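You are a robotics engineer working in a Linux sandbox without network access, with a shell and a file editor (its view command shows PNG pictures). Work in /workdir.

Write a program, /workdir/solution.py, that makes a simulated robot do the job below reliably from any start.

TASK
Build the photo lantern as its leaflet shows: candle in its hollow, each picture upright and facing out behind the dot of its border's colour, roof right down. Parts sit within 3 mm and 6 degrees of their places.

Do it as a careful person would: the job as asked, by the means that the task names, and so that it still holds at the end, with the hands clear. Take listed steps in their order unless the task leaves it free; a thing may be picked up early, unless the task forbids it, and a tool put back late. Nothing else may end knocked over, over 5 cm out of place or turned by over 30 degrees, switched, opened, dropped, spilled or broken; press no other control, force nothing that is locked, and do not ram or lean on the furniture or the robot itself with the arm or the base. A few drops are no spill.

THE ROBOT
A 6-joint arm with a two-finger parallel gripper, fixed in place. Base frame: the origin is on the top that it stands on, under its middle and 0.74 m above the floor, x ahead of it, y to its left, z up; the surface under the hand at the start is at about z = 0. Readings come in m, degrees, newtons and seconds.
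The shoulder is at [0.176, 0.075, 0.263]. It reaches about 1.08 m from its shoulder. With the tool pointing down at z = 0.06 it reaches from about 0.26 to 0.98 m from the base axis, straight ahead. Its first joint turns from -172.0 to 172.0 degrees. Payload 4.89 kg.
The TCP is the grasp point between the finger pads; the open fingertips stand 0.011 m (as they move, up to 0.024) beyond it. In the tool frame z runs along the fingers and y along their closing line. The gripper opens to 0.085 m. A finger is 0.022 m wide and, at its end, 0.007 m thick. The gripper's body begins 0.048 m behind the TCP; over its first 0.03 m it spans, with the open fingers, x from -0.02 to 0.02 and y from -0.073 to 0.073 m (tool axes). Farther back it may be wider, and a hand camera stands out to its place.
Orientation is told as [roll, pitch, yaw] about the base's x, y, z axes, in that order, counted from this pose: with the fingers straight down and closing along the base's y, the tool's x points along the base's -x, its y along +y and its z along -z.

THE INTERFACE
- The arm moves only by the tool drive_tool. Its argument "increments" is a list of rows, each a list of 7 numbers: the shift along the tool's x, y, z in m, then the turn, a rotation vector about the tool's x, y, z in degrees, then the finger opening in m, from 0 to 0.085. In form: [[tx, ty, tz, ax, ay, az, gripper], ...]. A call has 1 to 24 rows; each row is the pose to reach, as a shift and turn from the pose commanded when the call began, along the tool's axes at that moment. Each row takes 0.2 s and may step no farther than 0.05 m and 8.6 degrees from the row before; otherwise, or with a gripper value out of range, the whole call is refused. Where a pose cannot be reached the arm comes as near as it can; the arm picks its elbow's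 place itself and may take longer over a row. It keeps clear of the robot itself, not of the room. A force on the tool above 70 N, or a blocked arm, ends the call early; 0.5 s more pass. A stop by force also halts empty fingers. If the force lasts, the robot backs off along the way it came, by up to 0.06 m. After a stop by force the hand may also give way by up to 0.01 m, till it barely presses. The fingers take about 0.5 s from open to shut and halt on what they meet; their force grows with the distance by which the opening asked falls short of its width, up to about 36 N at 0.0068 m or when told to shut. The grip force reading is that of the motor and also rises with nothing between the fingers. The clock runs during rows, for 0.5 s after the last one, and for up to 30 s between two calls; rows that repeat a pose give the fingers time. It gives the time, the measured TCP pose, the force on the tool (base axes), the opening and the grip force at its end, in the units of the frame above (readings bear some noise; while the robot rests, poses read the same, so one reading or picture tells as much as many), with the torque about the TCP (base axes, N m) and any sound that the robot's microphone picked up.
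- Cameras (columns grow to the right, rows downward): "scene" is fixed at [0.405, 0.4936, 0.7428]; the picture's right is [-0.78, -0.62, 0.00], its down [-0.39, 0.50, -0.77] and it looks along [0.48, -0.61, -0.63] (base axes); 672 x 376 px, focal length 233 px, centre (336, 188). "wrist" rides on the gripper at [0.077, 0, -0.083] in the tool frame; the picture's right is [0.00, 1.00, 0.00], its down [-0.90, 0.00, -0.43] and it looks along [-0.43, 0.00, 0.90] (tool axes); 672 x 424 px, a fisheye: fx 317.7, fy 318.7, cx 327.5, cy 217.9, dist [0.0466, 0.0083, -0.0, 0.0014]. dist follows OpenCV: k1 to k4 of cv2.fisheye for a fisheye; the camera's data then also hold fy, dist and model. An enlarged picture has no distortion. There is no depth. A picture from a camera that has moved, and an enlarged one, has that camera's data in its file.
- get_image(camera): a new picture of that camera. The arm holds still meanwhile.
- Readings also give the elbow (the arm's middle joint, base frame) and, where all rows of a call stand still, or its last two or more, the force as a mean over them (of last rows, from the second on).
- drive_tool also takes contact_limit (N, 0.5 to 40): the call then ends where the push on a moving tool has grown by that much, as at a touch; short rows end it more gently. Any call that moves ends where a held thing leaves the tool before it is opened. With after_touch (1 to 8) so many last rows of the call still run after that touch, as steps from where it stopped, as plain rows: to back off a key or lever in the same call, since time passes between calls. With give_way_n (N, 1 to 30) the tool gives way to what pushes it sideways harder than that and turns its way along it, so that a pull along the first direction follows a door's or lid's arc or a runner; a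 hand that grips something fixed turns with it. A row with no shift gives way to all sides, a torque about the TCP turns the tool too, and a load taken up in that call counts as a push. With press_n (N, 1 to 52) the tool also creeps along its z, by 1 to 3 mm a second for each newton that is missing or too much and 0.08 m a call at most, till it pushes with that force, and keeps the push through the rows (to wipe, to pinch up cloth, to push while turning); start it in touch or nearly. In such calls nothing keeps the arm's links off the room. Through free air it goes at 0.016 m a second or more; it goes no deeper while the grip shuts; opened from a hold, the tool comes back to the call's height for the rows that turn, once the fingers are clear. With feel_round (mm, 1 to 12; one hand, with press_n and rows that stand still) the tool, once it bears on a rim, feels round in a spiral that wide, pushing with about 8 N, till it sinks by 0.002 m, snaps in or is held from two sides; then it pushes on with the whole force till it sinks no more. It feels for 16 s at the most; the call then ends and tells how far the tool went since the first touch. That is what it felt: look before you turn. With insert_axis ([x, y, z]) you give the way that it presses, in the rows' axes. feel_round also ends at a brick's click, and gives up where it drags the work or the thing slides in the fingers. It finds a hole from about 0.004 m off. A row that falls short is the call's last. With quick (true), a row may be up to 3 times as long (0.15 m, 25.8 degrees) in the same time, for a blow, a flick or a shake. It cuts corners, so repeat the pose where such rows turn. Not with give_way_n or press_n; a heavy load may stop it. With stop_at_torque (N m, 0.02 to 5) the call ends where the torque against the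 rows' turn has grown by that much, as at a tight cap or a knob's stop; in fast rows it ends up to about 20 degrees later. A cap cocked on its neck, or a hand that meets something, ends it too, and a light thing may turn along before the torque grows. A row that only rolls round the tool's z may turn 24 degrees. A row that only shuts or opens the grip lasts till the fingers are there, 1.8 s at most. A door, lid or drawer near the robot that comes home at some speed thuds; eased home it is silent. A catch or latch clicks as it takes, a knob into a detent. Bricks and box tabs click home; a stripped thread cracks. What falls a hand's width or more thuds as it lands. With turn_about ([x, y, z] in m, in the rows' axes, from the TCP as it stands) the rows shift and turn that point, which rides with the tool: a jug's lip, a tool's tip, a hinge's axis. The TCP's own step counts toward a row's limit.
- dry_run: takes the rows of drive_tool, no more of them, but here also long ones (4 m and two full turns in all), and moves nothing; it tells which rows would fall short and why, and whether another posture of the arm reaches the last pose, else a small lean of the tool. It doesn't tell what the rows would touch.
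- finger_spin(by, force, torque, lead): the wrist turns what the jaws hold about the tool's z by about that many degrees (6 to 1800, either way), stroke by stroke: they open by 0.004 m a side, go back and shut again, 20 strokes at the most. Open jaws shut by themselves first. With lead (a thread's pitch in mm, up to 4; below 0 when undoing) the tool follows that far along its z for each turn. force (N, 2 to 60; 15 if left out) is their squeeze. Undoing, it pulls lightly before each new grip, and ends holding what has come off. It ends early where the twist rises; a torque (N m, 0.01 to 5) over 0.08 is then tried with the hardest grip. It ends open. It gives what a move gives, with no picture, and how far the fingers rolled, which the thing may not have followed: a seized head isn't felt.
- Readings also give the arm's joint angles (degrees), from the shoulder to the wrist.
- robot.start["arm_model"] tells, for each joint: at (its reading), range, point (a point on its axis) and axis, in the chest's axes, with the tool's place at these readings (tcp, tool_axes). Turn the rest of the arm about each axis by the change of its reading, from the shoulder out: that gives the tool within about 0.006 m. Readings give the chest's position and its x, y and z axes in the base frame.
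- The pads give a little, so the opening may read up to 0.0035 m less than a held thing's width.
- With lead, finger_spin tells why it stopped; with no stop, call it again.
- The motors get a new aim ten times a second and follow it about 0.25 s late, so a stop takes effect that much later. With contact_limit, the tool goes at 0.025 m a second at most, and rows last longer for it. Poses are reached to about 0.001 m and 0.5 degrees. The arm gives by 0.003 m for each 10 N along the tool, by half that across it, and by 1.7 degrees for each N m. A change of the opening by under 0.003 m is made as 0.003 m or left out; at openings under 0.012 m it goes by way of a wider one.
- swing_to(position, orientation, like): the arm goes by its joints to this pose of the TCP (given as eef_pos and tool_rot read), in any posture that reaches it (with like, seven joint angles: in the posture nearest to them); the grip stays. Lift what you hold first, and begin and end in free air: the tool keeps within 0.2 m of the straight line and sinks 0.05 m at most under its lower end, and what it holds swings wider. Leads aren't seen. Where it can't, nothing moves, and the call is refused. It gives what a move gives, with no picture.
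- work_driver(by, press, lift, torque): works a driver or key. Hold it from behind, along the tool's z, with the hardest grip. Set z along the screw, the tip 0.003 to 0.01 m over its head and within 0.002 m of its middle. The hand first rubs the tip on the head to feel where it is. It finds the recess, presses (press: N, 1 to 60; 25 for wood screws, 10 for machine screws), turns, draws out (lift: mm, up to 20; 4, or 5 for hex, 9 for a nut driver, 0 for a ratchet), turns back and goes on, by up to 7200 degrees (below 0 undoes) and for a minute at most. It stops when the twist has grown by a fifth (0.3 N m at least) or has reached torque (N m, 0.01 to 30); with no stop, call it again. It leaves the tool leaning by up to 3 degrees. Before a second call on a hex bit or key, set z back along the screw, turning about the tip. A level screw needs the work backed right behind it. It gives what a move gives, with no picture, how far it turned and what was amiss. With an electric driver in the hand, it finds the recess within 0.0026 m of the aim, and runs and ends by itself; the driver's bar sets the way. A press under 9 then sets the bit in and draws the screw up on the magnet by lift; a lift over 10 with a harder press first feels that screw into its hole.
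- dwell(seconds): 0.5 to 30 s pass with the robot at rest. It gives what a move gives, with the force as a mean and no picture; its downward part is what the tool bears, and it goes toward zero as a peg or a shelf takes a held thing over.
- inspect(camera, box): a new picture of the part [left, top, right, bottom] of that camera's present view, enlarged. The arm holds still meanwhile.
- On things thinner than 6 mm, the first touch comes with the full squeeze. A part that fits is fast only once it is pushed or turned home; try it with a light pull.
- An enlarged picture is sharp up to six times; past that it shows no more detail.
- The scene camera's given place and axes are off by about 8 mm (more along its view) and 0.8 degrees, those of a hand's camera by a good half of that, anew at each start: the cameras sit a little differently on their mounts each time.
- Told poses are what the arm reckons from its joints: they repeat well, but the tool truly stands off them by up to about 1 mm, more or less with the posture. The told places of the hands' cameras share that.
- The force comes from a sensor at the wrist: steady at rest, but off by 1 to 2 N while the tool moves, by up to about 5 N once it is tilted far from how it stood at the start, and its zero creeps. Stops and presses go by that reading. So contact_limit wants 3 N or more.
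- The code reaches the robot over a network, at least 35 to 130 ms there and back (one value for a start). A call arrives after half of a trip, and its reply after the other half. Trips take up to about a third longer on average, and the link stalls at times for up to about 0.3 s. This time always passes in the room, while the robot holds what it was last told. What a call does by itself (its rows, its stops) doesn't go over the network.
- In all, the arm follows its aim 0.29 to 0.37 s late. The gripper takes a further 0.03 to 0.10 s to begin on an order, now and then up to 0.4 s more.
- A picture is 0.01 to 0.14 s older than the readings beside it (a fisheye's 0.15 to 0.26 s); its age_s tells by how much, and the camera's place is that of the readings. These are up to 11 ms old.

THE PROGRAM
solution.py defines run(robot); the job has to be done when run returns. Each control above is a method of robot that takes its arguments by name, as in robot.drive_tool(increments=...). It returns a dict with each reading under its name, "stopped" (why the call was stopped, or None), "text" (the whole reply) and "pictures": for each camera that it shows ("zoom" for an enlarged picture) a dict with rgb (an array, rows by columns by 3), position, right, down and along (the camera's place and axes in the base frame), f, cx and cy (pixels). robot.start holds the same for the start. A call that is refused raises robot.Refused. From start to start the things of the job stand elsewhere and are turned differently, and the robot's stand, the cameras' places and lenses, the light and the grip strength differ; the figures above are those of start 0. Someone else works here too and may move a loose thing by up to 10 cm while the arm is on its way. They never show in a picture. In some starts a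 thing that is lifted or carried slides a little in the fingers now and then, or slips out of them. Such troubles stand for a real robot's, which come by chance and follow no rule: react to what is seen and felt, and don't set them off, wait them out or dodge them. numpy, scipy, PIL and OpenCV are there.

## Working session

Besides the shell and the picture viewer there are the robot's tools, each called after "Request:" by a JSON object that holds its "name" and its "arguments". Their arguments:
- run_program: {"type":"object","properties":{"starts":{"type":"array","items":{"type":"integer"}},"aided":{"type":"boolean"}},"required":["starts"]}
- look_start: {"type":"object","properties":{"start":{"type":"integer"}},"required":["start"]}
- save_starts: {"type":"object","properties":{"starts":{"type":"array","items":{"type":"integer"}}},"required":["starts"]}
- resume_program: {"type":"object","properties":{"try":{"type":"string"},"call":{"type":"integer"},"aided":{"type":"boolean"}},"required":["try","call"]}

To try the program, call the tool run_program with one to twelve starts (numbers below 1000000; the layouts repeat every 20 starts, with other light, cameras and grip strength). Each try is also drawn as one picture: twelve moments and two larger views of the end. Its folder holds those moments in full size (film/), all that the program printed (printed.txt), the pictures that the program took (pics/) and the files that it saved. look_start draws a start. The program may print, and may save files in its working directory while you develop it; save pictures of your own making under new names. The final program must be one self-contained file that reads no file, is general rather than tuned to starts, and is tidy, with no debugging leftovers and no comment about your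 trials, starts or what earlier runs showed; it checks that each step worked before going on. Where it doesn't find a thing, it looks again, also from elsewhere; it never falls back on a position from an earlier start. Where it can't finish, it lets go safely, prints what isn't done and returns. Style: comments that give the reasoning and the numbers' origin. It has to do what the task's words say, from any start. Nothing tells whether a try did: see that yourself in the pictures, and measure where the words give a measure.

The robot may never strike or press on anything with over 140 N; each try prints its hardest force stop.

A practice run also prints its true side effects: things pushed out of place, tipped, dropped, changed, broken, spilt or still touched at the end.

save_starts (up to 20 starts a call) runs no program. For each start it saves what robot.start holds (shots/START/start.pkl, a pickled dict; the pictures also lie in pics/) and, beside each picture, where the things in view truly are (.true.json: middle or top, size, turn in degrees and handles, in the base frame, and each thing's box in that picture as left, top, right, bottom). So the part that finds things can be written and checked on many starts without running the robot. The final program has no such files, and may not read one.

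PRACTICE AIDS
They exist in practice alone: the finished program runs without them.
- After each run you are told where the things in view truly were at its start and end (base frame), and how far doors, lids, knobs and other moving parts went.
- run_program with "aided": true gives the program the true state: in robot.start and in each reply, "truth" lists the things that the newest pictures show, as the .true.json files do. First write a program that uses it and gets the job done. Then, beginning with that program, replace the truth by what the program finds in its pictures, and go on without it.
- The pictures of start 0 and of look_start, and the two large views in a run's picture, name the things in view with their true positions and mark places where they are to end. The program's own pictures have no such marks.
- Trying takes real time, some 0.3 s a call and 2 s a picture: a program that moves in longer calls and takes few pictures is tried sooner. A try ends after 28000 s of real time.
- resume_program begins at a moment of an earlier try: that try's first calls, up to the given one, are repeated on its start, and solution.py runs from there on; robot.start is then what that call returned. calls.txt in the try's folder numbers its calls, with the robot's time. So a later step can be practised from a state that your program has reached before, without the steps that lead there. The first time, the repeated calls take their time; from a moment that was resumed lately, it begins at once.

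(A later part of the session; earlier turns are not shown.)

```bash
cd /workdir && wc -l src/* && cat src/10_geom.py src/20_shapes.py src/30_view.py
```

```text
   93 src/10_geom.py
  190 src/20_shapes.py
  161 src/30_view.py
  216 src/35_paint.py
  138 src/40_arm.py
   53 src/50_camera.py
  163 src/60_parts.py
  368 src/70_look.py
  323 src/80_build.py
 1705 total
import functools
import itertools
from collections import namedtuple

import cv2
import numpy as np
from scipy.optimize import least_squares
from scipy.spatial.transform import Rotation

MM = 0.001


class Trouble(Exception):
    """A step went wrong in a way that another attempt may mend."""


# ---------------------------------------------------------------------------------------------
# Poses are 4 x 4 matrices in metres; turns are rotation vectors in degrees.
# ---------------------------------------------------------------------------------------------

def shift(x=0.0, y=0.0, z=0.0):
    T = np.eye(4)
    T[:3, 3] = x, y, z
    return T


def turn(x=0.0, y=0.0, z=0.0):
    T = np.eye(4)
    T[:3, :3] = Rotation.from_rotvec([x, y, z], degrees=True).as_matrix()
    return T


def from_steps(steps):
    """Pose (or stack of poses) from six numbers each: a shift in mm and a turn in degrees."""
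    steps = np.asarray(steps, float)
    T = np.zeros(steps.shape[:-1] + (4, 4))
    T[..., :3, :3] = Rotation.from_rotvec(steps[..., 3:], degrees=True).as_matrix()
    T[..., :3, 3] = steps[..., :3] * MM
    T[..., 3, 3] = 1
    return T


def to_steps(T):
    return np.r_[T[:3, 3] / MM, Rotation.from_matrix(T[:3, :3]).as_rotvec(degrees=True)]


def between(A, B):
    """Pose B in the axes of pose A."""
    return np.linalg.inv(A) @ B


def carry(T, points):
    return np.asarray(points, float) @ T[:3, :3].T + T[:3, 3]


def carry_all(poses, points):
    """The points at each of a stack of poses."""
    return points @ poses[:, :3, :3].transpose(0, 2, 1) + poses[:, None, :3, 3]


def heading(T):
    """Direction of a pose's x axis, seen from above, in degrees."""
    return np.degrees(np.arctan2(T[1, 0], T[0, 0]))


def lean(T):
    """Angle between a pose's z axis and the vertical, in degrees."""
    return np.degrees(np.arccos(np.clip(T[2, 2], -1, 1)))


def upright(T):
    return shift(*T[:3, 3]) @ turn(z=heading(T))


def at_height(T, z):
    return shift(z=z - T[2, 3]) @ T


def wrap(angle, period=360.0):
    return (angle + period / 2) % period - period / 2


def norm(v, axis=None):
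    return np.linalg.norm(v, axis=axis)


DOWN = turn(y=180)      # the tool's axes when its told orientation is [0, 0, 0]


def hand_down(x, y, z, yaw):
    return shift(x, y, z) @ turn(z=yaw) @ DOWN


# ---------------------------------------------------------------------------------------------
# The kit, as measured in enlarged pictures (mm in the shapes, m in the constants).
# ---------------------------------------------------------------------------------------------

class Shape:
    """A part as the cameras see it: points on its edges, and convex solids that hide things."""

    def __init__(self):
        self.points, self.tangents = np.zeros((0, 3)), np.zeros((0, 3))
        self.normals, self.offsets = np.zeros((0, 3)), np.zeros(0)      # the solids' faces
        self.firsts = []        # where each solid's faces begin

    def add(self, points, tangents):
        self.points = np.vstack([self.points, points * MM])
        self.tangents = np.vstack([self.tangents, tangents])

    def solid(self, normals, offsets):
        self.firsts.append(len(self.offsets))
        self.normals, self.offsets = np.vstack([self.normals, normals]), np.r_[self.offsets, offsets * MM]

    def line(self, a, b, count):
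        a, b = np.array(a, float), np.array(b, float)
        along = (np.arange(count)[:, None] + 0.75) / (count + 0.5)      # keeps off the corners
        self.add(a + (b - a) * along, np.tile((b - a) / norm(b - a), (count, 1)))

    def square(self, x, y, z, half, count):
        corners = [(x + i * half, y + j * half, z) for i, j in CORNERS]
        for a, b in zip(corners, corners[1:] + corners[:1]):
            self.line(a, b, count)

    def circle(self, x, y, z, radius, count):
        a = np.arange(count) * 2 * np.pi / count
        c, s, zero = np.cos(a), np.sin(a), np.zeros(count)
        self.add(np.c_[x + radius * c, y + radius * s, z + zero], np.c_[-s, c, zero])

    def box(self, low, high, counts=(0, 0, 0)):
        """A solid box, with so many points on each of its edges along x, y and z."""
        low, high = np.minimum(low, high).astype(float), np.maximum(low, high).astype(float)
        self.solid(np.vstack([np.eye(3), -np.eye(3)]), np.r_[high, -low])
        for axis, count in enumerate(counts):
            for a in itertools.product(*zip(low, high)):
                if count and a[axis] == low[axis]:
                    self.line(a, np.where(np.arange(3) == axis, high, a), count)

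    def cylinder(self, radius, bottom, top):
        a = np.arange(16) * np.pi / 8
        normals = np.vstack([np.c_[np.cos(a), np.sin(a), 0 * a], [[0, 0, 1], [0, 0, -1]]])
        self.solid(normals, np.r_[np.full(16, radius * 0.98), top, -bottom])

    def hides(self, pose, eye, points, margin):
        """Which points lie behind this shape, grown by the margin, as seen from the eye."""
        local = np.linalg.inv(pose)
        eye = carry(local, eye)
        speed = self.normals @ (carry(local, points) - eye).T + 1e-12
        reach = (self.offsets + margin - self.normals @ eye)[:, None] / speed
        enter = np.maximum.reduceat(np.where(speed < 0, reach, 0), self.firsts)
        leave = np.minimum.reduceat(np.where(speed > 0, reach, 1), self.firsts)
        return (enter < np.minimum(leave, 1)).any(0)

    def distance(self, pose, points):
        """How far the nearest of the points is from this shape, at the least."""
        beyond = self.normals @ carry(np.linalg.inv(pose), points).T - self.offsets[:, None]
        return np.maximum.reduceat(beyond, self.firsts).min(initial=np.inf)


CORNERS = [(1, 1), (-1, 1), (-1, -1), (1, -1)]
MAT_Z = 0.009           # top of the work mat
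BASE_TOP = 0.035
RACK_TOP = 0.023
PITCH = 0.040           # the posts' holes, from the base's middle along both axes
HOLLOW_DEPTH = 0.006
POST_BODY, TENON = 0.100, 0.011
PANE_HEIGHT = 0.098


def base_shape():
    """Origin in the middle of the top face."""
    s = Shape()
    s.box((-62, -62, -26), (62, 62, -1.5))      # a little low, so as not to hide what stands on it
    s.square(0, 0, 0, 62, 24)
    s.circle(0, 0, 0, 19.5, 24)
    for i, j in CORNERS:
        s.square(40 * i, 40 * j, 0, 4.76, 4)
        s.circle(26.25 * (i + j), 26.25 * (j - i), 0, 6.45, 12)
    return s


def post_shape():
    """Origin in the lower shoulder: four bars with 3.5 mm grooves between, 9 mm tenons."""
    s = Shape()
    for i, j in CORNERS:
        s.box((1.75 * i, 1.75 * j, 0), (7 * i, 7 * j, 100), (3, 3, 0))
        for x, y in (7, 7), (7, 1.75), (1.75, 7):
            s.line((x * i, y * j, 0), (x * i, y * j, 100), 16)
    s.box((-3.5, -3.5, 0), (3.5, 3.5, 100))
    for bottom, top in (-11, 0), (100, 111):
        s.box((-4.2, -4.2, bottom), (4.2, 4.2, top))
    for z in -10.4, 110.4:          # the tenons' edges are rounded by about 1 mm
        s.square(0, 0, z, 4.4, 3)
    return s


def pane_shape():
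    """Origin in the middle of the lower edge; the picture faces +y."""
    s = Shape()
    s.box((-36, -1.5, 0), (36, 1.5, 98), (12, 6, 14))
    for y, side in itertools.product((-1.5, 1.5), (-1, 1)):     # the border's inner edge, on both faces
        s.line((25.3 * side, y, 8.5), (25.3 * side, y, 89.5), 12)
        s.line((-25.3, y, 49 + 40.5 * side), (25.3, y, 49 + 40.5 * side), 8)
    return s


def candle_shape():
    s = Shape()
    s.cylinder(19, 0, 15.5)     # 16 mm high, less half of its bevel
    s.cylinder(4, 16, 35)
    s.circle(0, 0, 0, 19, 40)
    s.circle(0, 0, 15.5, 18.9, 40)
    return s


def roof_shape():
    """Origin in the middle of the underside: a slab, a low pyramid and a knob with a lip."""
    s = Shape()
    s.box((-54, -54, 0), (54, 54, 13.5), (24, 24, 4))
    s.cylinder(14, 13.5, 60)
    s.cylinder(16, 60, 64)
    s.circle(0, 0, 36, 14, 32)
    s.circle(0, 0, 64, 16, 32)
    return s


def block(half_x, half_y, bottom, top, counts=(8, 4, 0)):
    s = Shape()
    s.box((-half_x, -half_y, bottom), (half_x, half_y, top), counts)
    return s


def fingertip(opening):
    """How far the fingertips stand beyond the TCP: 11 mm when open, 24 mm when shut."""
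    return 0.024 - 0.013 * (opening / 0.085) ** 2.3


@functools.lru_cache
def hand_shape(opening, camera=False):
    """The gripper in the tool's axes: pads, links and body; if asked, with the camera on its stalk."""
    s = Shape()
    gap, tip = opening / 2 / MM, fingertip(opening) / MM
    boxes = [((-20, -45, -92), (20, 45, -48)), ((-38, -45, -200), (38, 45, -92)), ((-57, -22, -120), (-38, 22, -78))]
    boxes += [((60, -20, -110), (100, 20, -76)), ((38, -20, -125), (75, 20, -95))] * camera
    for side in 1, -1:
        boxes += [((-11, side * gap, tip - 40), (11, side * (gap + 8), tip)),
                  ((-14, side * (gap + 5), tip - 45), (14, side * (gap + 20), tip - 18)),
                  ((-20, side * (gap + 5), tip - 65), (20, side * min(75, gap + 42), tip - 42)),
                  ((-20, side * (gap + 5), -90), (20, side * 75, tip - 65))]
    for low, high in boxes:
        s.box(low, high, (2, 2, 3))
        s.add(np.array(list(itertools.product(*zip(low, high)))), np.zeros((8, 3)))
    return s


def wrist_points(tool):
    """Points along the three wrist housings, from the arm's model: the first joint's axis is at
    x = 0.06, and the last two axes cross 0.242 m behind the TCP, 0.134 m left of the forearm."""
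    last = carry(tool, [0, 0, -0.242])
    out = last[:2] - [0.06, 0]
    angle = np.arctan2(out[1], out[0]) - np.arcsin(min(1, 0.134 / norm(out)))
    left = np.array([-np.sin(angle), np.cos(angle), 0])
    back = np.cross(left, tool[:3, 2])
    middle = last + 0.1 * back / max(norm(back), 0.1)
    return np.vstack([np.linspace(last, middle, 3), np.linspace(middle, middle - 0.127 * left, 3)])


WRIST_RADIUS = 0.06
BASE, POST, PANE, CANDLE, ROOF = base_shape(), post_shape(), pane_shape(), candle_shape(), roof_shape()
RACK = block(27, 14, -14, -0.5)     # the stretch of the rack that is round one post
STAND = block(47.5, 14, 0, 16)
PLATE = block(151, 216, 67, 102, (0, 0, 0))     # the arm's foot, in the base frame; it overhangs the mat
MAT_HALF = np.array([0.38, 0.17])
# (shape, pose) in the mat's axes, with y toward the leaflet: the mat, the table, the leaflet that
# leans back by 27 degrees from just beyond the mat, the wall behind it, and whatever may rise
# beyond the table's two ends.
WALL = block(2000, 500, 0, 2000, (0, 0, 0))
SURROUNDINGS = [(block(380, 170, 0, 9, (0, 0, 0)), shift()),
                (block(2000, 2000, -500, 0, (0, 0, 0)), shift()),
                (block(340, 150, 0, 300, (0, 0, 0)), shift(y=0.185) @ turn(x=-27) @ shift(y=0.15)),
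                (WALL, shift(y=0.39 + 0.5)),
                (WALL, turn(z=90) @ shift(y=0.6 + 0.5)),
                (WALL, turn(z=-90) @ shift(y=0.6 + 0.5))]
VIEWING_AREA = np.array([[-0.42, -0.4], [0.42, 0.24]])      # where the hand can spin clear of the walls
# ---------------------------------------------------------------------------------------------
# Pictures, and fitting a shape's edges to them.
# ---------------------------------------------------------------------------------------------

class View:
    """A picture with its camera's pose, and the (shape, pose) pairs that may block the view."""

    def __init__(self, picture, pose, blockers=(), tool=None):
        self.rgb = picture["rgb"].astype(np.float32)
        self.pose, self.eye, self.tool = pose, pose[:3, 3], tool
        self.blockers = list(blockers)
        self.focal = np.array([picture["f"], picture.get("fy", picture["f"])], float)
        self.centre = np.array([picture["cx"], picture["cy"]], float)
        self.dist = picture["dist"] if picture.get("model") == "fisheye" else None
        self.size = np.array(self.rgb.shape[1::-1])

    def project(self, points):
        v = (np.asarray(points) - self.eye) @ self.pose[:3, :3]
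        if self.dist is None:
            return self.centre + self.focal * v[..., :2] / np.maximum(v[..., 2:], 1e-4)
        r = np.hypot(v[..., 0], v[..., 1]) + 1e-12
        angle = np.arctan2(r, v[..., 2])
        bent = angle * np.polyval([*self.dist[::-1], 1], angle ** 2)
        return self.centre + self.focal * v[..., :2] * (bent / r)[..., None]

    def scale(self, points):
        """Pixels for each metre across the view at these points."""
        v = (np.asarray(points) - self.eye) @ self.pose[:3, :3]
        return self.focal[0] / (np.maximum(v[..., 2], 1e-4) if self.dist is None else norm(v, -1))

    def shows(self, points, others=(), margin=1.0 * MM):
        uv = self.project(points)
        seen = ((uv > 4) & (uv < self.size - 5)).all(-1)
        for some in np.array_split(np.flatnonzero(seen), len(points) // 2000 + 1):      # in lots, to spare memory
            for shape, pose in self.blockers + list(others):
                seen[some] &= ~shape.hides(pose, self.eye, points[some], margin)
        return seen

    def outline(self, shape, pose, others=()):
        """The shape's edge points that can be seen: their numbers, pixels and unit normals."""
        points = carry(pose, shape.points)
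        uv = self.project(points)
        along = self.project(points + 1e-4 * shape.tangents @ pose[:3, :3].T) - uv
        length = norm(along, 1) + 1e-12
        seen = self.shows(points, others) & ~shape.hides(pose, self.eye, points, -0.03 * MM)
        seen &= length > 0.15e-4 * self.scale(points)       # not edges that point at the camera
        return np.flatnonzero(seen), uv[seen], (along[:, ::-1] * [1, -1] / length[:, None])[seen]


def sample(image, uv):
    """Bilinear look-up at pixel positions of any array shape."""
    flat = uv.reshape(-1, 2).astype(np.float32)
    rows = -(-len(flat) // 4096)            # remap wants a grid with sides under 32767
    grid = np.resize(flat, (rows, min(len(flat), 4096), 2))
    got = cv2.remap(image, grid, None, cv2.INTER_LINEAR, borderMode=cv2.BORDER_REPLICATE)
    return got.reshape(-1, *image.shape[2:])[:len(flat)].reshape(uv.shape[:-1] + image.shape[2:])


EDGE_CONTRAST = 9.0     # colour step over two pixels (of 255) that stands clear of the grain


def nearest_edges(view, uv, normals, reach):
    """Offset in pixels along each normal to the best colour step, and whether there is one."""
    steps = np.arange(-np.ceil(reach) - 2, np.ceil(reach) + 2.1, 0.5)
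    tangents = normals[:, ::-1] * [1, -1]
    line = uv[:, None] + normals[:, None] * steps[:, None]
    profile = np.mean([sample(view.rgb, line + k * tangents[:, None]) for k in (-2, -1, 0, 1, 2)], 0)
    change, steps = norm(profile[:, 4:] - profile[:, :-4], 2), steps[2:-2]
    left, middle, right = change[:, :-4], change[:, 2:-2], change[:, 4:]
    peak = (middle >= change[:, 1:-3]) & (middle >= change[:, 3:-1]) & (middle > EDGE_CONTRAST)
    merit = peak * np.sqrt(middle) * np.exp(-0.5 * (steps[2:-2] / reach) ** 2)
    pick = np.arange(len(uv)), merit.argmax(1)
    bend = np.minimum(left[pick] - 2 * middle[pick] + right[pick], -1e-6)
    return steps[2:-2][pick[1]] + np.clip(0.5 * (left[pick] - right[pick]) / bend, -0.5, 0.5), peak[pick]


def nudged(guess, axes, steps):
    """The guess, moved by steps (mm and degrees) along and about the given axes."""
    return axes @ from_steps(steps) @ between(axes, guess)


def fit(view, shape, guess, spread, others=(), axes=None, reach=1.5 * MM):
    """Moves the guess till the shape's edges lie on the picture's edges.

    spread: how far the guess may be off, in mm and degrees, in its own axes or those given.
    Returns the pose and the share of the visible edge points that have an edge within a pixel,
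    or within the 0.15 mm to which the shapes are right.
    """
    axes = guess if axes is None else axes
    spread = np.maximum(spread, 1e-3)
    x, share = np.zeros(6), 0.0
    for stage in 1, 0.6, 0.35, 0.2, 0.1, 0.1:
        pose = nudged(guess, axes, x)
        index, uv, normals = view.outline(shape, pose, others)
        if len(index) < 12:
            return guess, 0.0
        scale = view.scale(pose[:3, 3])
        close = max(1.0, 0.15 * MM * scale)
        pixels = max(1.5 * close, stage * reach * scale)
        offset, ok = nearest_edges(view, uv, normals, pixels)
        share = np.mean(ok & (abs(offset) < close))
        points, goal = shape.points[index[ok]], ((uv * normals).sum(1) + offset)[ok]

        def misses(x):
            uv = view.project(carry(nudged(guess, axes, x), points))
            return ((uv * normals[ok]).sum(1) - goal) / (pixels / 4)

        for _ in range(4):      # Gauss-Newton with Cauchy weights, held by the guess's spread
            r = misses(x)
            J = np.array([misses(x + 1e-3 * e) - r for e in np.eye(6)]).T / 1e-3
            JW = J.T / (1 + r ** 2) / 4         # neighbouring points share much of their error
            x = x - np.linalg.solve(JW @ J + np.diag(spread ** -2.0), JW @ r + x / spread ** 2)
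    return nudged(guess, axes, x), share


def candidates(views, shape, guesses, limits, others=(), axes=None):
    """Tries every step within the limits (mm and degrees) for how strong the views' edges are under
    the shape's. Returns the first guess and the four best poses, and how far off they may still be."""
    # Steps of 1 mm, or of the turn that moves the farthest point so far; a few thousand at most.
    pivot = guesses[0] if axes is None else axes
    lever = norm(carry(between(pivot, guesses[0]), shape.points) * [1, 1, limits[3] + limits[4] > 0], 1).max()
    steps = np.repeat([1.0, np.degrees(MM / lever)], 3)
    coarse = 1.0
    while np.prod(2 * (limits // (steps * coarse)) + 1) > 8000:
        coarse *= 1.15
    ticks = [np.arange(-(limit // step), limit // step + 1) * step for limit, step in zip(limits, steps * coarse)]
    moves = np.stack(np.meshgrid(*ticks), -1).reshape(-1, 6)
    poses = np.array([nudged(guess, guess if axes is None else axes, moves) for guess in guesses])
    merits = np.zeros(poses.shape[:2])
    for view in views:
        width = max(1.0, 0.45 * coarse * MM * view.scale(guesses[0][:3, 3]))
        soft = cv2.GaussianBlur(view.rgb, (0, 0), 0.7 * width)
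        for guess, tried, merit in zip(guesses, poses, merits):
            index, _, normals = view.outline(shape, guess, others)
            if len(index) >= 12:
                uv = view.project(carry_all(tried, shape.points[index]))
                change = norm(sample(soft, uv + width * normals) - sample(soft, uv - width * normals), -1)
                merit += (change / (change + 2 * EDGE_CONTRAST)).mean(1)
    return [guesses[0], *poses.reshape(-1, 4, 4)[np.argsort(-merits, None)[:4]]], 1.2 * coarse * MM


def match(view, shape, guesses, limits, spread, others=(), axes=None):
    """Like fit, from as far off as the limits."""
    starts, reach = candidates([view], shape, guesses, limits, others, axes)
    return max((fit(view, shape, start, spread, others, axes, reach) for start in starts), key=lambda f: f[1])


def disagreement(view, shape, seen, pose):
    """How far the shape's points at this pose are, in the picture, from where it was seen (mm)."""
    gap = view.project(carry(pose, shape.points)) - view.project(carry(seen, shape.points))
    return gap.ravel() / view.scale(seen[:3, 3]) / MM


def triangulate(fits, shape):
    """The pose that best suits (view, pose, share) fits, each of which is vague in depth."""
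    def misses(x):
        return np.concatenate([share ** 2 * disagreement(view, shape, seen, first @ from_steps(x))
                               for view, seen, share in fits])

    first = fits[0][1]
    return first @ from_steps(least_squares(misses, np.zeros(6), loss="soft_l1").x)
```

```bash
cd /workdir && cat src/35_paint.py src/40_arm.py src/50_camera.py
```

```text
# ---------------------------------------------------------------------------------------------
# Finding things by their colours.
# ---------------------------------------------------------------------------------------------

# A colour is told by logarithms that shade and exposure hardly change, each relative to the mat:
# brightness, red/green, blue/green and, as the sum of those two, pinkness. The limits lie halfway
# between the kit's colours and those of the mat and the wood, which has about (0.25, -0.35, -0.1).
ANY = (-9, 9)
PAINTS = {
    "mat": ((-0.8, 0.25), (-0.06, 0.05), (-0.05, 0.07), ANY),
    "white": ((0.1, 9), (-0.02, 0.16), (-0.2, 0.05), ANY),
    "green": (ANY, (-9, -0.12), (-9, -0.25), ANY),
    "blue": (ANY, (-9, 0.05), (0.13, 9), ANY),
    "orange": (ANY, (0.4, 9), (-9, -0.38), ANY),
    "red": (ANY, (0.48, 9), (-0.33, 9), ANY),
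    "brown": ((-9, -0.85), (0.15, 0.45), (-0.42, -0.1), ANY),       # a post's shaded sides
    "lit brown": ((-9, -0.35), (0.15, 0.45), (-0.42, -0.1), (0, 9)),
    "wood": (ANY, (0.15, 0.5), (-0.7, -0.28), (-9, 0)),     # its tenons
    "teal": ((-9, -0.4), (-9, -0.2), (-0.15, 0.15), ANY),
    "yellow": ((-0.7, 9), (0.0, 0.36), (-9, -0.47), ANY),
    "plain": (ANY, (0.03, 0.24), (-0.3, -0.03), ANY),       # a pane's back
    "hole": ((-9, -0.1), (-0.1, 0.3), (-0.35, 0.15), ANY),
}
SOFTNESS = 0.06, 0.025, 0.025, 0.025        # about the grain in those figures
WHITE_TONE = np.array([0.25, 0.09, -0.08])
SIDE_COLOURS = ["green", "blue", "orange", "red"]   # the leaflet's dots, anticlockwise from +x


def tones(rgb):
    logs = np.log(rgb + 12)         # the 12 calms the grain in the darkest parts
    return np.stack([logs.mean(-1), logs[..., 0] - logs[..., 1], logs[..., 2] - logs[..., 1]], -1)


def likeness(tone, paint):
    """From 0 to 1: how well tones, relative to the mat, suit a paint."""
    bright, red, blue = np.moveaxis(np.float32(tone), -1, 0)
    return np.prod([0.5 + 0.5 * np.tanh(np.minimum(figure - low, high - figure) / (2 * softness))
                    for figure, (low, high), softness in zip((bright, red, blue, red + blue), PAINTS[paint], SOFTNESS)], 0)


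def plane(middle, radius, step, z):
    ticks = np.arange(-radius, radius + step / 2, step)
    x, y = np.meshgrid(middle[0] + ticks, middle[1] + ticks, indexing="ij")
    return np.stack([x, y, np.full_like(x, z)], -1)


def mat_tone(view, near):
    """The mat is the bluest of the large bright areas round a point on it."""
    points = plane(near, 0.2, 0.005, MAT_Z).reshape(-1, 3)
    points = points[view.shows(points)]
    if len(points) < 100:
        return None
    tone = tones(sample(view.rgb, view.project(points)))
    tone = tone[tone[:, 0] > np.quantile(tone[:, 0], 0.2)]
    blueness = tone[:, 2] - tone[:, 1]
    return np.median(tone[blueness > np.quantile(blueness, 0.7)], 0)


def against_mat(views, near):
    """(view, tones relative to the mat) for those views that show the mat round this point."""
    mats = [mat_tone(view, near) for view in views]
    return [(view, tones(view.rgb) - mat) for view, mat in zip(views, mats) if mat is not None]


def against_white(view):
    """The same where the mat's place isn't known yet; good for small spots on white alone. Each is
    compared with what surrounds it, and doubled, since blur thins out a spot of three pixels."""
    round_it = cv2.morphologyEx(cv2.blur(view.rgb, (2, 2)), cv2.MORPH_CLOSE, np.ones((17, 17)))
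    return [(view, (tones(view.rgb) - tones(round_it)) * [1, 2, 2] + WHITE_TONE)]


def ring(radius, z, count=8):
    a = np.arange(count) * 2 * np.pi / count
    return np.c_[radius * np.cos(a), radius * np.sin(a), np.full(count, z)]


def frame(half, z):
    return np.array([(half * i, half * j, z) for i in (-1, -0.5, 0, 0.5, 1) for j in (-1, -0.5, 0, 0.5, 1)
                     if max(abs(i), abs(j)) == 1])


# Marks say where a part shows which paint: (paint, weight, points in mm). A weight below 0 is for
# places just beside the part, so that a larger patch of the same colour doesn't pass for it.
BASE_MARKS = [(colour, 0.2, [dot]) for colour, dot in zip(SIDE_COLOURS, ring(52.5, 0, 4))] + [
    ("hole", 0.2, [(40 * i, 40 * j, 0) for i, j in CORNERS]),
    ("hole", -0.3, [(a * i, b * j, 0) for i, j in CORNERS for a, b in ((52, 22), (22, 52))])]
CANDLE_MARKS = [("white", 1, ring(13, 16)), ("white", -1, ring(27, 8))]
FLAME = [(0, 0, z) for z in (22, 26, 30)]
FALLEN_CANDLE_MARKS = [("white", 0.5, ring(13, 16)), ("white", -0.4, ring(27, 8)), ("yellow", 0.8, FLAME),
                       ("yellow", -0.8, ring(11, 16))]
ROOF_MARKS = [("teal", 0.7, frame(47, 15)), ("teal", -0.7, frame(63, 8)), ("yellow", 0.3, ring(8, 65))]
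POST_MARKS = [("brown", 1, [(0, 0, z) for z in range(10, 100, 16)]),
              ("brown", -1, np.vstack([ring(18, z, 4) for z in (26, 74)]))]
FALLEN_POST_MARKS = [("lit brown", 1, np.vstack([ring(4, z, 3) for z in range(8, 100, 14)])),
                     ("lit brown", -0.7, np.vstack([ring(12, z, 8) for z in (10, 50, 90)])),
                     ("wood", 0.25, [(0, 0, z) for z in (-9, -3, 103, 109)])]


def pane_marks(colour):
    """For a pane in its stand, which hides the foot."""
    border = [(x, 0, 96) for x in range(-30, 31, 10)] + [(x, 0, z) for x in (-33, 33) for z in (32, 48, 64, 80)]
    beside = [(x, 0, z) for x in (-46, 46) for z in (64, 96)]
    return [(colour, 1, border), (colour, -0.7, beside)]


def fallen_pane_marks(colour):
    def outline(half_x, half_z):
        return [(x * half_x, 0, 49 + y * half_z) for x, y, _ in frame(1, 0)]

    return [(colour, 1, outline(31.5, 45)), (colour, -0.7, outline(41, 54))]


def squareness(view, pose, paint):
    """A pane's foot has its corners cut off by 2 mm. How much more paint the corners of its top
    have than those of its foot: near 1 if this pose is the right way up, near -1 if not."""
    face = 1.5 * np.sign(between(pose, view.pose)[1, 3])
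    corners = [[(x, face, z) for x in (-35.5, 35.5)] for z in (97.5, 0.5)]
    top, foot = sample(paint, view.project(carry(pose, np.array(corners) * MM))).mean(1)
    return top - foot


def slid_pane(view, guess, pads, paint):
    """A held pane is seen edge on, and only two opposite corners tell how it sits in the pads.
    Returns the pose where its colour ends at both, and a merit of 0.5 for each clear end."""
    near = np.sign(between(guess, view.pose)[0, 3])
    out = np.arange(-5.75, 6, 0.5)      # mm along the diagonal, from inside a corner to beyond it
    points = np.vstack([np.c_[end * near * (36 + out), 0 * out, 49 - end * (49 + out)] for end in (1, -1)]) * MM
    moves = np.array([(0, 0, z, 0, a, 0) for z in np.arange(-20, 4, 0.5) for a in np.arange(-5, 5.1, 0.2)])
    poses = nudged(guess, pads, moves)
    seen = sample(paint, view.project(carry_all(poses, points)))
    merit = seen @ np.tile(-np.sign(out), 2) / len(out)
    best = np.argmax(merit - 0.01 * moves[:, 4] ** 2 - 0.0002 * moves[:, 2] ** 2)   # it slides rather than turns
    return poses[best], merit[best]


class Survey:
    """Several views laid over each other on level planes, where only real things coincide."""

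    def __init__(self, views, middle, radius, step):
        self.views, self.middle, self.radius, self.step = views, middle, radius, step
        self.samples = {}

    def layer(self, paint, z):
        """How much each point of the plane at this height looks like the paint, over all views."""
        if z not in self.samples:
            points = plane(self.middle, self.radius, self.step, z)
            self.samples[z] = [(np.float16(sample(np.float32(tone), view.project(points))),
                                view.shows(points.reshape(-1, 3)).reshape(points.shape[:2]))
                               for view, tone in self.views]
        total = sum(likeness(tone, paint) * seen for tone, seen in self.samples[z])
        return total / np.maximum(sum(seen for _, seen in self.samples[z]), min(len(self.views), 1.5))

    def search(self, marks, rest, headings, count=1, z_step=MM):
        """The best (score, pose) pairs for a part that rests so, turned to any of the headings."""
        groups = [(paint, weight / len(points), carry(rest, np.array(points) * MM)) for paint, weight, points in marks]
        spots = [(paint, weight, p[:2], round(p[2] / z_step) * z_step) for paint, weight, points in groups for p in points]
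        pad = int(max(norm(xy) for _, _, xy, _ in spots) / self.step) + 2
        layers = {key: np.pad(self.layer(*key), pad) for key in {(paint, z) for paint, _, _, z in spots}}
        size = len(plane(self.middle, self.radius, self.step, 0))
        scores = np.zeros((len(headings), size, size), np.float32)
        for score, angle in zip(scores, headings):
            R = turn(z=angle)[:2, :2]
            for paint, weight, xy, z in spots:
                i, j = pad + np.round(R @ xy / self.step).astype(int)
                score += weight * layers[paint, z][i:i + size, j:j + size]
        best, found = scores.max(0), []
        for _ in range(count):
            i, j = np.unravel_index(best.argmax(), best.shape)
            x, y = self.middle[:2] - self.radius + np.array([i, j]) * self.step
            found.append((float(best[i, j]), shift(x, y) @ turn(z=headings[scores[:, i, j].argmax()]) @ rest))
            cv2.circle(best, (int(j), int(i)), int(0.03 / self.step), -1, -1)
        return found

    def mat_pose(self):
        """The largest patch of mat: x runs along it, y toward the side with the leaflet's white."""
        mask = cv2.morphologyEx(np.uint8(self.layer("mat", MAT_Z) > 0.25), cv2.MORPH_OPEN, np.ones((3, 3)))
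        labels = cv2.connectedComponents(cv2.dilate(mask, np.ones((7, 7))))[1] * mask
        patch = labels == np.bincount(labels[labels > 0], minlength=2).argmax()
        if patch.sum() * self.step ** 2 < 0.1:      # square metres, of its 0.26
            raise Trouble("the mat can't be made out")
        points = plane(self.middle, self.radius, self.step, 0)
        middle, size, angle = cv2.minAreaRect(np.float32(points[patch][:, :2]))
        pose = shift(*middle) @ turn(z=angle + 90 * (size[1] > size[0]))
        x, y, _ = np.moveaxis(carry(np.linalg.inv(pose), points), -1, 0)
        beside = (abs(x) < 0.2) & (abs(y) > 0.2) & (abs(y) < 0.3)
        return pose @ turn(z=0 if (self.layer("white", 0.06) * np.sign(y))[beside].sum() > 0 else 180)


def without(view, tone, things):
    """The tones with known things painted over as mat, so that they don't pass for another."""
    tone = tone.astype(np.float32)
    for shape, pose in things:
        hull = cv2.convexHull(np.int32(np.clip(view.project(carry(pose, shape.points)), -9999, 9999)))
        cv2.fillConvexPoly(tone, hull, (0, 0, 0))
        cv2.polylines(tone, [hull], True, (0, 0, 0), int(4 * MM * view.scale(pose[:3, 3])) + 3)
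    return view, tone


def home_in(views, marks, guess, middle):
    """Moves a pose in all six freedoms till the marks lie on their paints in every view: scatters
    poses round the best so far, ever more tightly and on ever sharper pictures."""
    random = np.random.default_rng(0)
    paints = [{paint: likeness(tone, paint) for paint, _, _ in marks} for _, tone in views]
    best = (guess @ shift(z=middle))[None]
    for size in 12, 10, 8, 6, 4, 3, 2, 1.5, 1, 0.7:     # mm and degrees
        poses = best[random.integers(len(best), size=2500)] @ from_steps(random.normal(0, size, (2500, 6)))
        score = 0
        for (view, _), maps in zip(views, paints):
            blur = (1 + 0.4 * size) * MM * view.scale(guess[:3, 3])
            soft = {paint: cv2.GaussianBlur(image, (0, 0), blur) for paint, image in maps.items()}
            for paint, weight, points in marks:
                uv = view.project(carry_all(poses, np.array(points) * MM - [0, 0, middle]))
                score = score + weight * sample(soft[paint], uv).mean(1)
        best = poses[np.argsort(-score)[:25]]
    return best[0] @ shift(z=-middle)

# ---------------------------------------------------------------------------------------------
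# The arm.
# ---------------------------------------------------------------------------------------------

TRAVEL_Z = 0.30         # a held post, 111 mm long below the TCP, clears the 146 mm high lantern
ROW_SHIFT, ROW_TURN = 0.04, 8.0     # within the 0.05 m and 8.6 degrees allowed for a row
INNER_RADIUS = 0.28     # nearer to its own axis the arm meets itself
LATTICE = np.array([1, 1, 1, 0.5, 0.5, 0.5])    # the arm moves in whole mm and half degrees


def yaw_of(tool):
    """The tool's yaw, taken from its closing line, which stays level when the tool leans."""
    return np.degrees(np.arctan2(-tool[0, 1], tool[1, 1]))


def straightened(tool):
    """A hand that leans far is set straight for travelling, lest its wrist swing wide."""
    return tool if lean(tool) > 150 else hand_down(*tool[:3, 3], yaw_of(tool))


def sweep(start, goal, spin, count):
    """Poses from start to goal that turn by `spin` about the vertical and keep off the robot."""
    rest = to_steps(between(turn(z=spin) @ start, goal))[3:]
    inner = min(INNER_RADIUS, norm(start[:2, 3]), norm(goal[:2, 3]))
    poses = []
    for t in np.arange(1, count + 1) / count:
        T = turn(z=spin * t) @ start @ turn(*rest * t)
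        T[:3, 3] = (1 - t) * start[:3, 3] + t * goal[:3, 3]
        T[:2, 3] *= max(1, inner / norm(T[:2, 3]))
        poses.append(T)
    return poses


class Arm:
    """Moves are always reckoned from the measured pose, so that stops can't leave an offset."""

    def __init__(self, robot):
        self.robot, self.reading = robot, robot.start
        self.opening = 0.085

    @property
    def pose(self):
        T = shift(*self.reading["eef_pos"])
        T[:3, :3] = Rotation.from_euler("xyz", self.reading["tool_rot"], degrees=True).as_matrix()
        return T @ DOWN

    @property
    def width(self):
        return self.reading["grip_width"]

    def rows(self, poses):
        rows, last = [], np.zeros(3)
        for T in poses:
            step = to_steps(between(self.pose, T))
            other = step[3:] * (1 - 360 / max(norm(step[3:]), 1e-9))    # the same turn, the long way
            last = min(step[3:], other, key=lambda v: norm(v - last)) if norm(last) > 90 else step[3:]
            rows.append([float(x) for x in (*step[:3] * MM, *last, self.opening)])
        return rows

    def drive(self, poses, **options):
        """Runs through the poses; returns why it was stopped, or None."""
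        for first in range(0, len(poses), 20):      # 20 rows turn by less than half a turn
            self.reading = self.robot.drive_tool(increments=self.rows(poses[first:first + 20]), **options)
            if self.reading["stopped"]:
                return self.reading["stopped"]
        return None

    def fingers(self, opening):
        self.opening = opening
        self.drive([self.pose] * 3)

    def line(self, goal, step=ROW_SHIFT, **options):
        start = self.pose
        way = to_steps(between(start, goal))
        count = int(max(norm(way[:3]) * MM / step, norm(way[3:]) / ROW_TURN)) + 1
        poses = [start @ from_steps(way * k / count) for k in range(1, count + 1)]
        return self.drive(poses + [goal] * ("contact_limit" not in options), **options)

    def go(self, goal, step=ROW_SHIFT):
        """A straight move through free air."""
        self.expect(goal, self.line(goal, step))

    def expect(self, goal, stopped):
        miss = to_steps(between(self.pose, goal))
        if stopped or norm(miss[:3]) > 8 or norm(miss[3:]) > 3:
            raise Trouble(f"the arm didn't get there ({stopped or 'it fell short'})")

    def settle(self, goal, point=(0, 0, 0)):
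        """Takes out what is left of the way, so that a point that rides with the tool is true."""
        for _ in range(3):
            left = to_steps(between(self.pose, goal))
            spin = np.round(left[3:] / LATTICE[3:] * 0.85) * LATTICE[3:]
            aim = carry(between(self.pose, goal), point) - carry(turn(*spin), point)
            step = np.r_[np.round(aim / MM * 0.93), spin]
            if not step.any():
                return
            self.go(self.pose @ from_steps(step))

    def reaches(self, poses):
        return not self.robot.dry_run(increments=self.rows(poses)).get("would fall short")

    def spin_to(self, goal, then=()):
        """The turn about the vertical by which the wrist gets over the goal, down to it and on
        through further poses; the short way round if the last joint allows. None if neither does."""
        high = max(TRAVEL_Z, goal[2, 3])
        start, short = at_height(self.pose, high), wrap(yaw_of(goal) - yaw_of(self.pose))
        start, over = straightened(start), at_height(goal, high)
        for spin in short, short - np.copysign(360, short):
            if self.reaches([start, *sweep(start, straightened(over), spin, 6), over, goal, *then]):
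                return spin
        return None

    def rise(self, height=TRAVEL_Z):
        if self.pose[2, 3] < height - 0.01:
            self.go(at_height(self.pose, height))

    def swing(self, goal, spin):
        start = self.pose
        tilt = norm(to_steps(between(turn(z=spin) @ start, goal))[3:])
        count = int(max(norm((goal - start)[:3, 3]) / ROW_SHIFT, (abs(spin) + tilt) / ROW_TURN)) + 1
        self.expect(goal, self.drive(sweep(start, goal, spin, count) + [goal]))

    def travel(self, goal):
        """Up, across above everything, and down to the goal."""
        spin = self.spin_to(goal)
        if spin is None:
            raise Trouble("a pose is out of reach")
        self.rise()
        over = at_height(goal, max(TRAVEL_Z, goal[2, 3]))
        if lean(self.pose) <= 150:
            self.go(straightened(self.pose))
        self.swing(straightened(over), spin)
        if lean(over) <= 150:
            self.go(over)
        if goal[2, 3] < TRAVEL_Z:
            self.go(goal)


# ---------------------------------------------------------------------------------------------
# The cameras.
# ---------------------------------------------------------------------------------------------

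def told_pose(picture):
    u, _, v = np.linalg.svd(np.array([picture["right"], picture["down"], picture["along"]]).T)
    T = shift(*picture["position"])
    T[:3, :3] = u @ v           # the told axes are rounded
    return T


class Cameras:
    def __init__(self, robot, arm):
        self.robot, self.arm = robot, arm
        self.lens = robot.start["pictures"]["wrist"]
        # The wrist camera's place in the tool's axes as told: 25.5 degrees in toward the fingers.
        self.told_mount = shift(0.077, 0, -0.0835) @ turn(y=-25.5) @ turn(z=90)
        self.mount = self.told_mount

    def wrist_view(self, picture):
        # A picture's axes are told in finer steps than tool_rot, so the tool's turn is read there.
        tool = told_pose(picture) @ np.linalg.inv(self.told_mount)
        tool[:3, 3] = self.arm.pose[:3, 3]
        return View(picture, tool @ self.mount, [(hand_shape(self.arm.width), tool)], tool)

    def wide(self):
        return self.wrist_view(self.robot.get_image(camera="wrist")["pictures"]["wrist"])

    def close_up(self, point, half):
        """An enlarged wrist picture that reaches `half` metres to either side of the point."""
        whole = View(self.lens, self.arm.pose @ self.mount)
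        middle = np.clip(whole.project(point), 0, whole.size)
        pixels = max(30, half * whole.scale(point))
        box = np.clip([middle - pixels, middle + pixels], 0, whole.size).ravel()
        return self.wrist_view(self.robot.inspect(camera="wrist", box=[int(b) for b in box])["pictures"]["zoom"])

    def scene(self):
        picture = self.robot.get_image(camera="scene")["pictures"]["scene"]
        return View(picture, told_pose(picture))

    def learn_mount(self, sightings, base):
        """Finds the camera's true place on the hand from (view, base pose fitted in it) pairs.
        Returns the base's pose, and what is left of the views' disagreement, in mm."""
        def misses(x):
            mount, truth = from_steps(x[:6]) @ self.mount, base @ from_steps(x[6:])
            return np.concatenate([disagreement(view, BASE, seen, view.pose @ between(view.tool @ mount, truth))
                                   for view, seen in sightings])

        best = least_squares(misses, np.zeros(12))
        self.mount = from_steps(best.x[:6]) @ self.mount
        return upright(base @ from_steps(best.x[6:])), np.sqrt(np.mean(best.fun ** 2))
```

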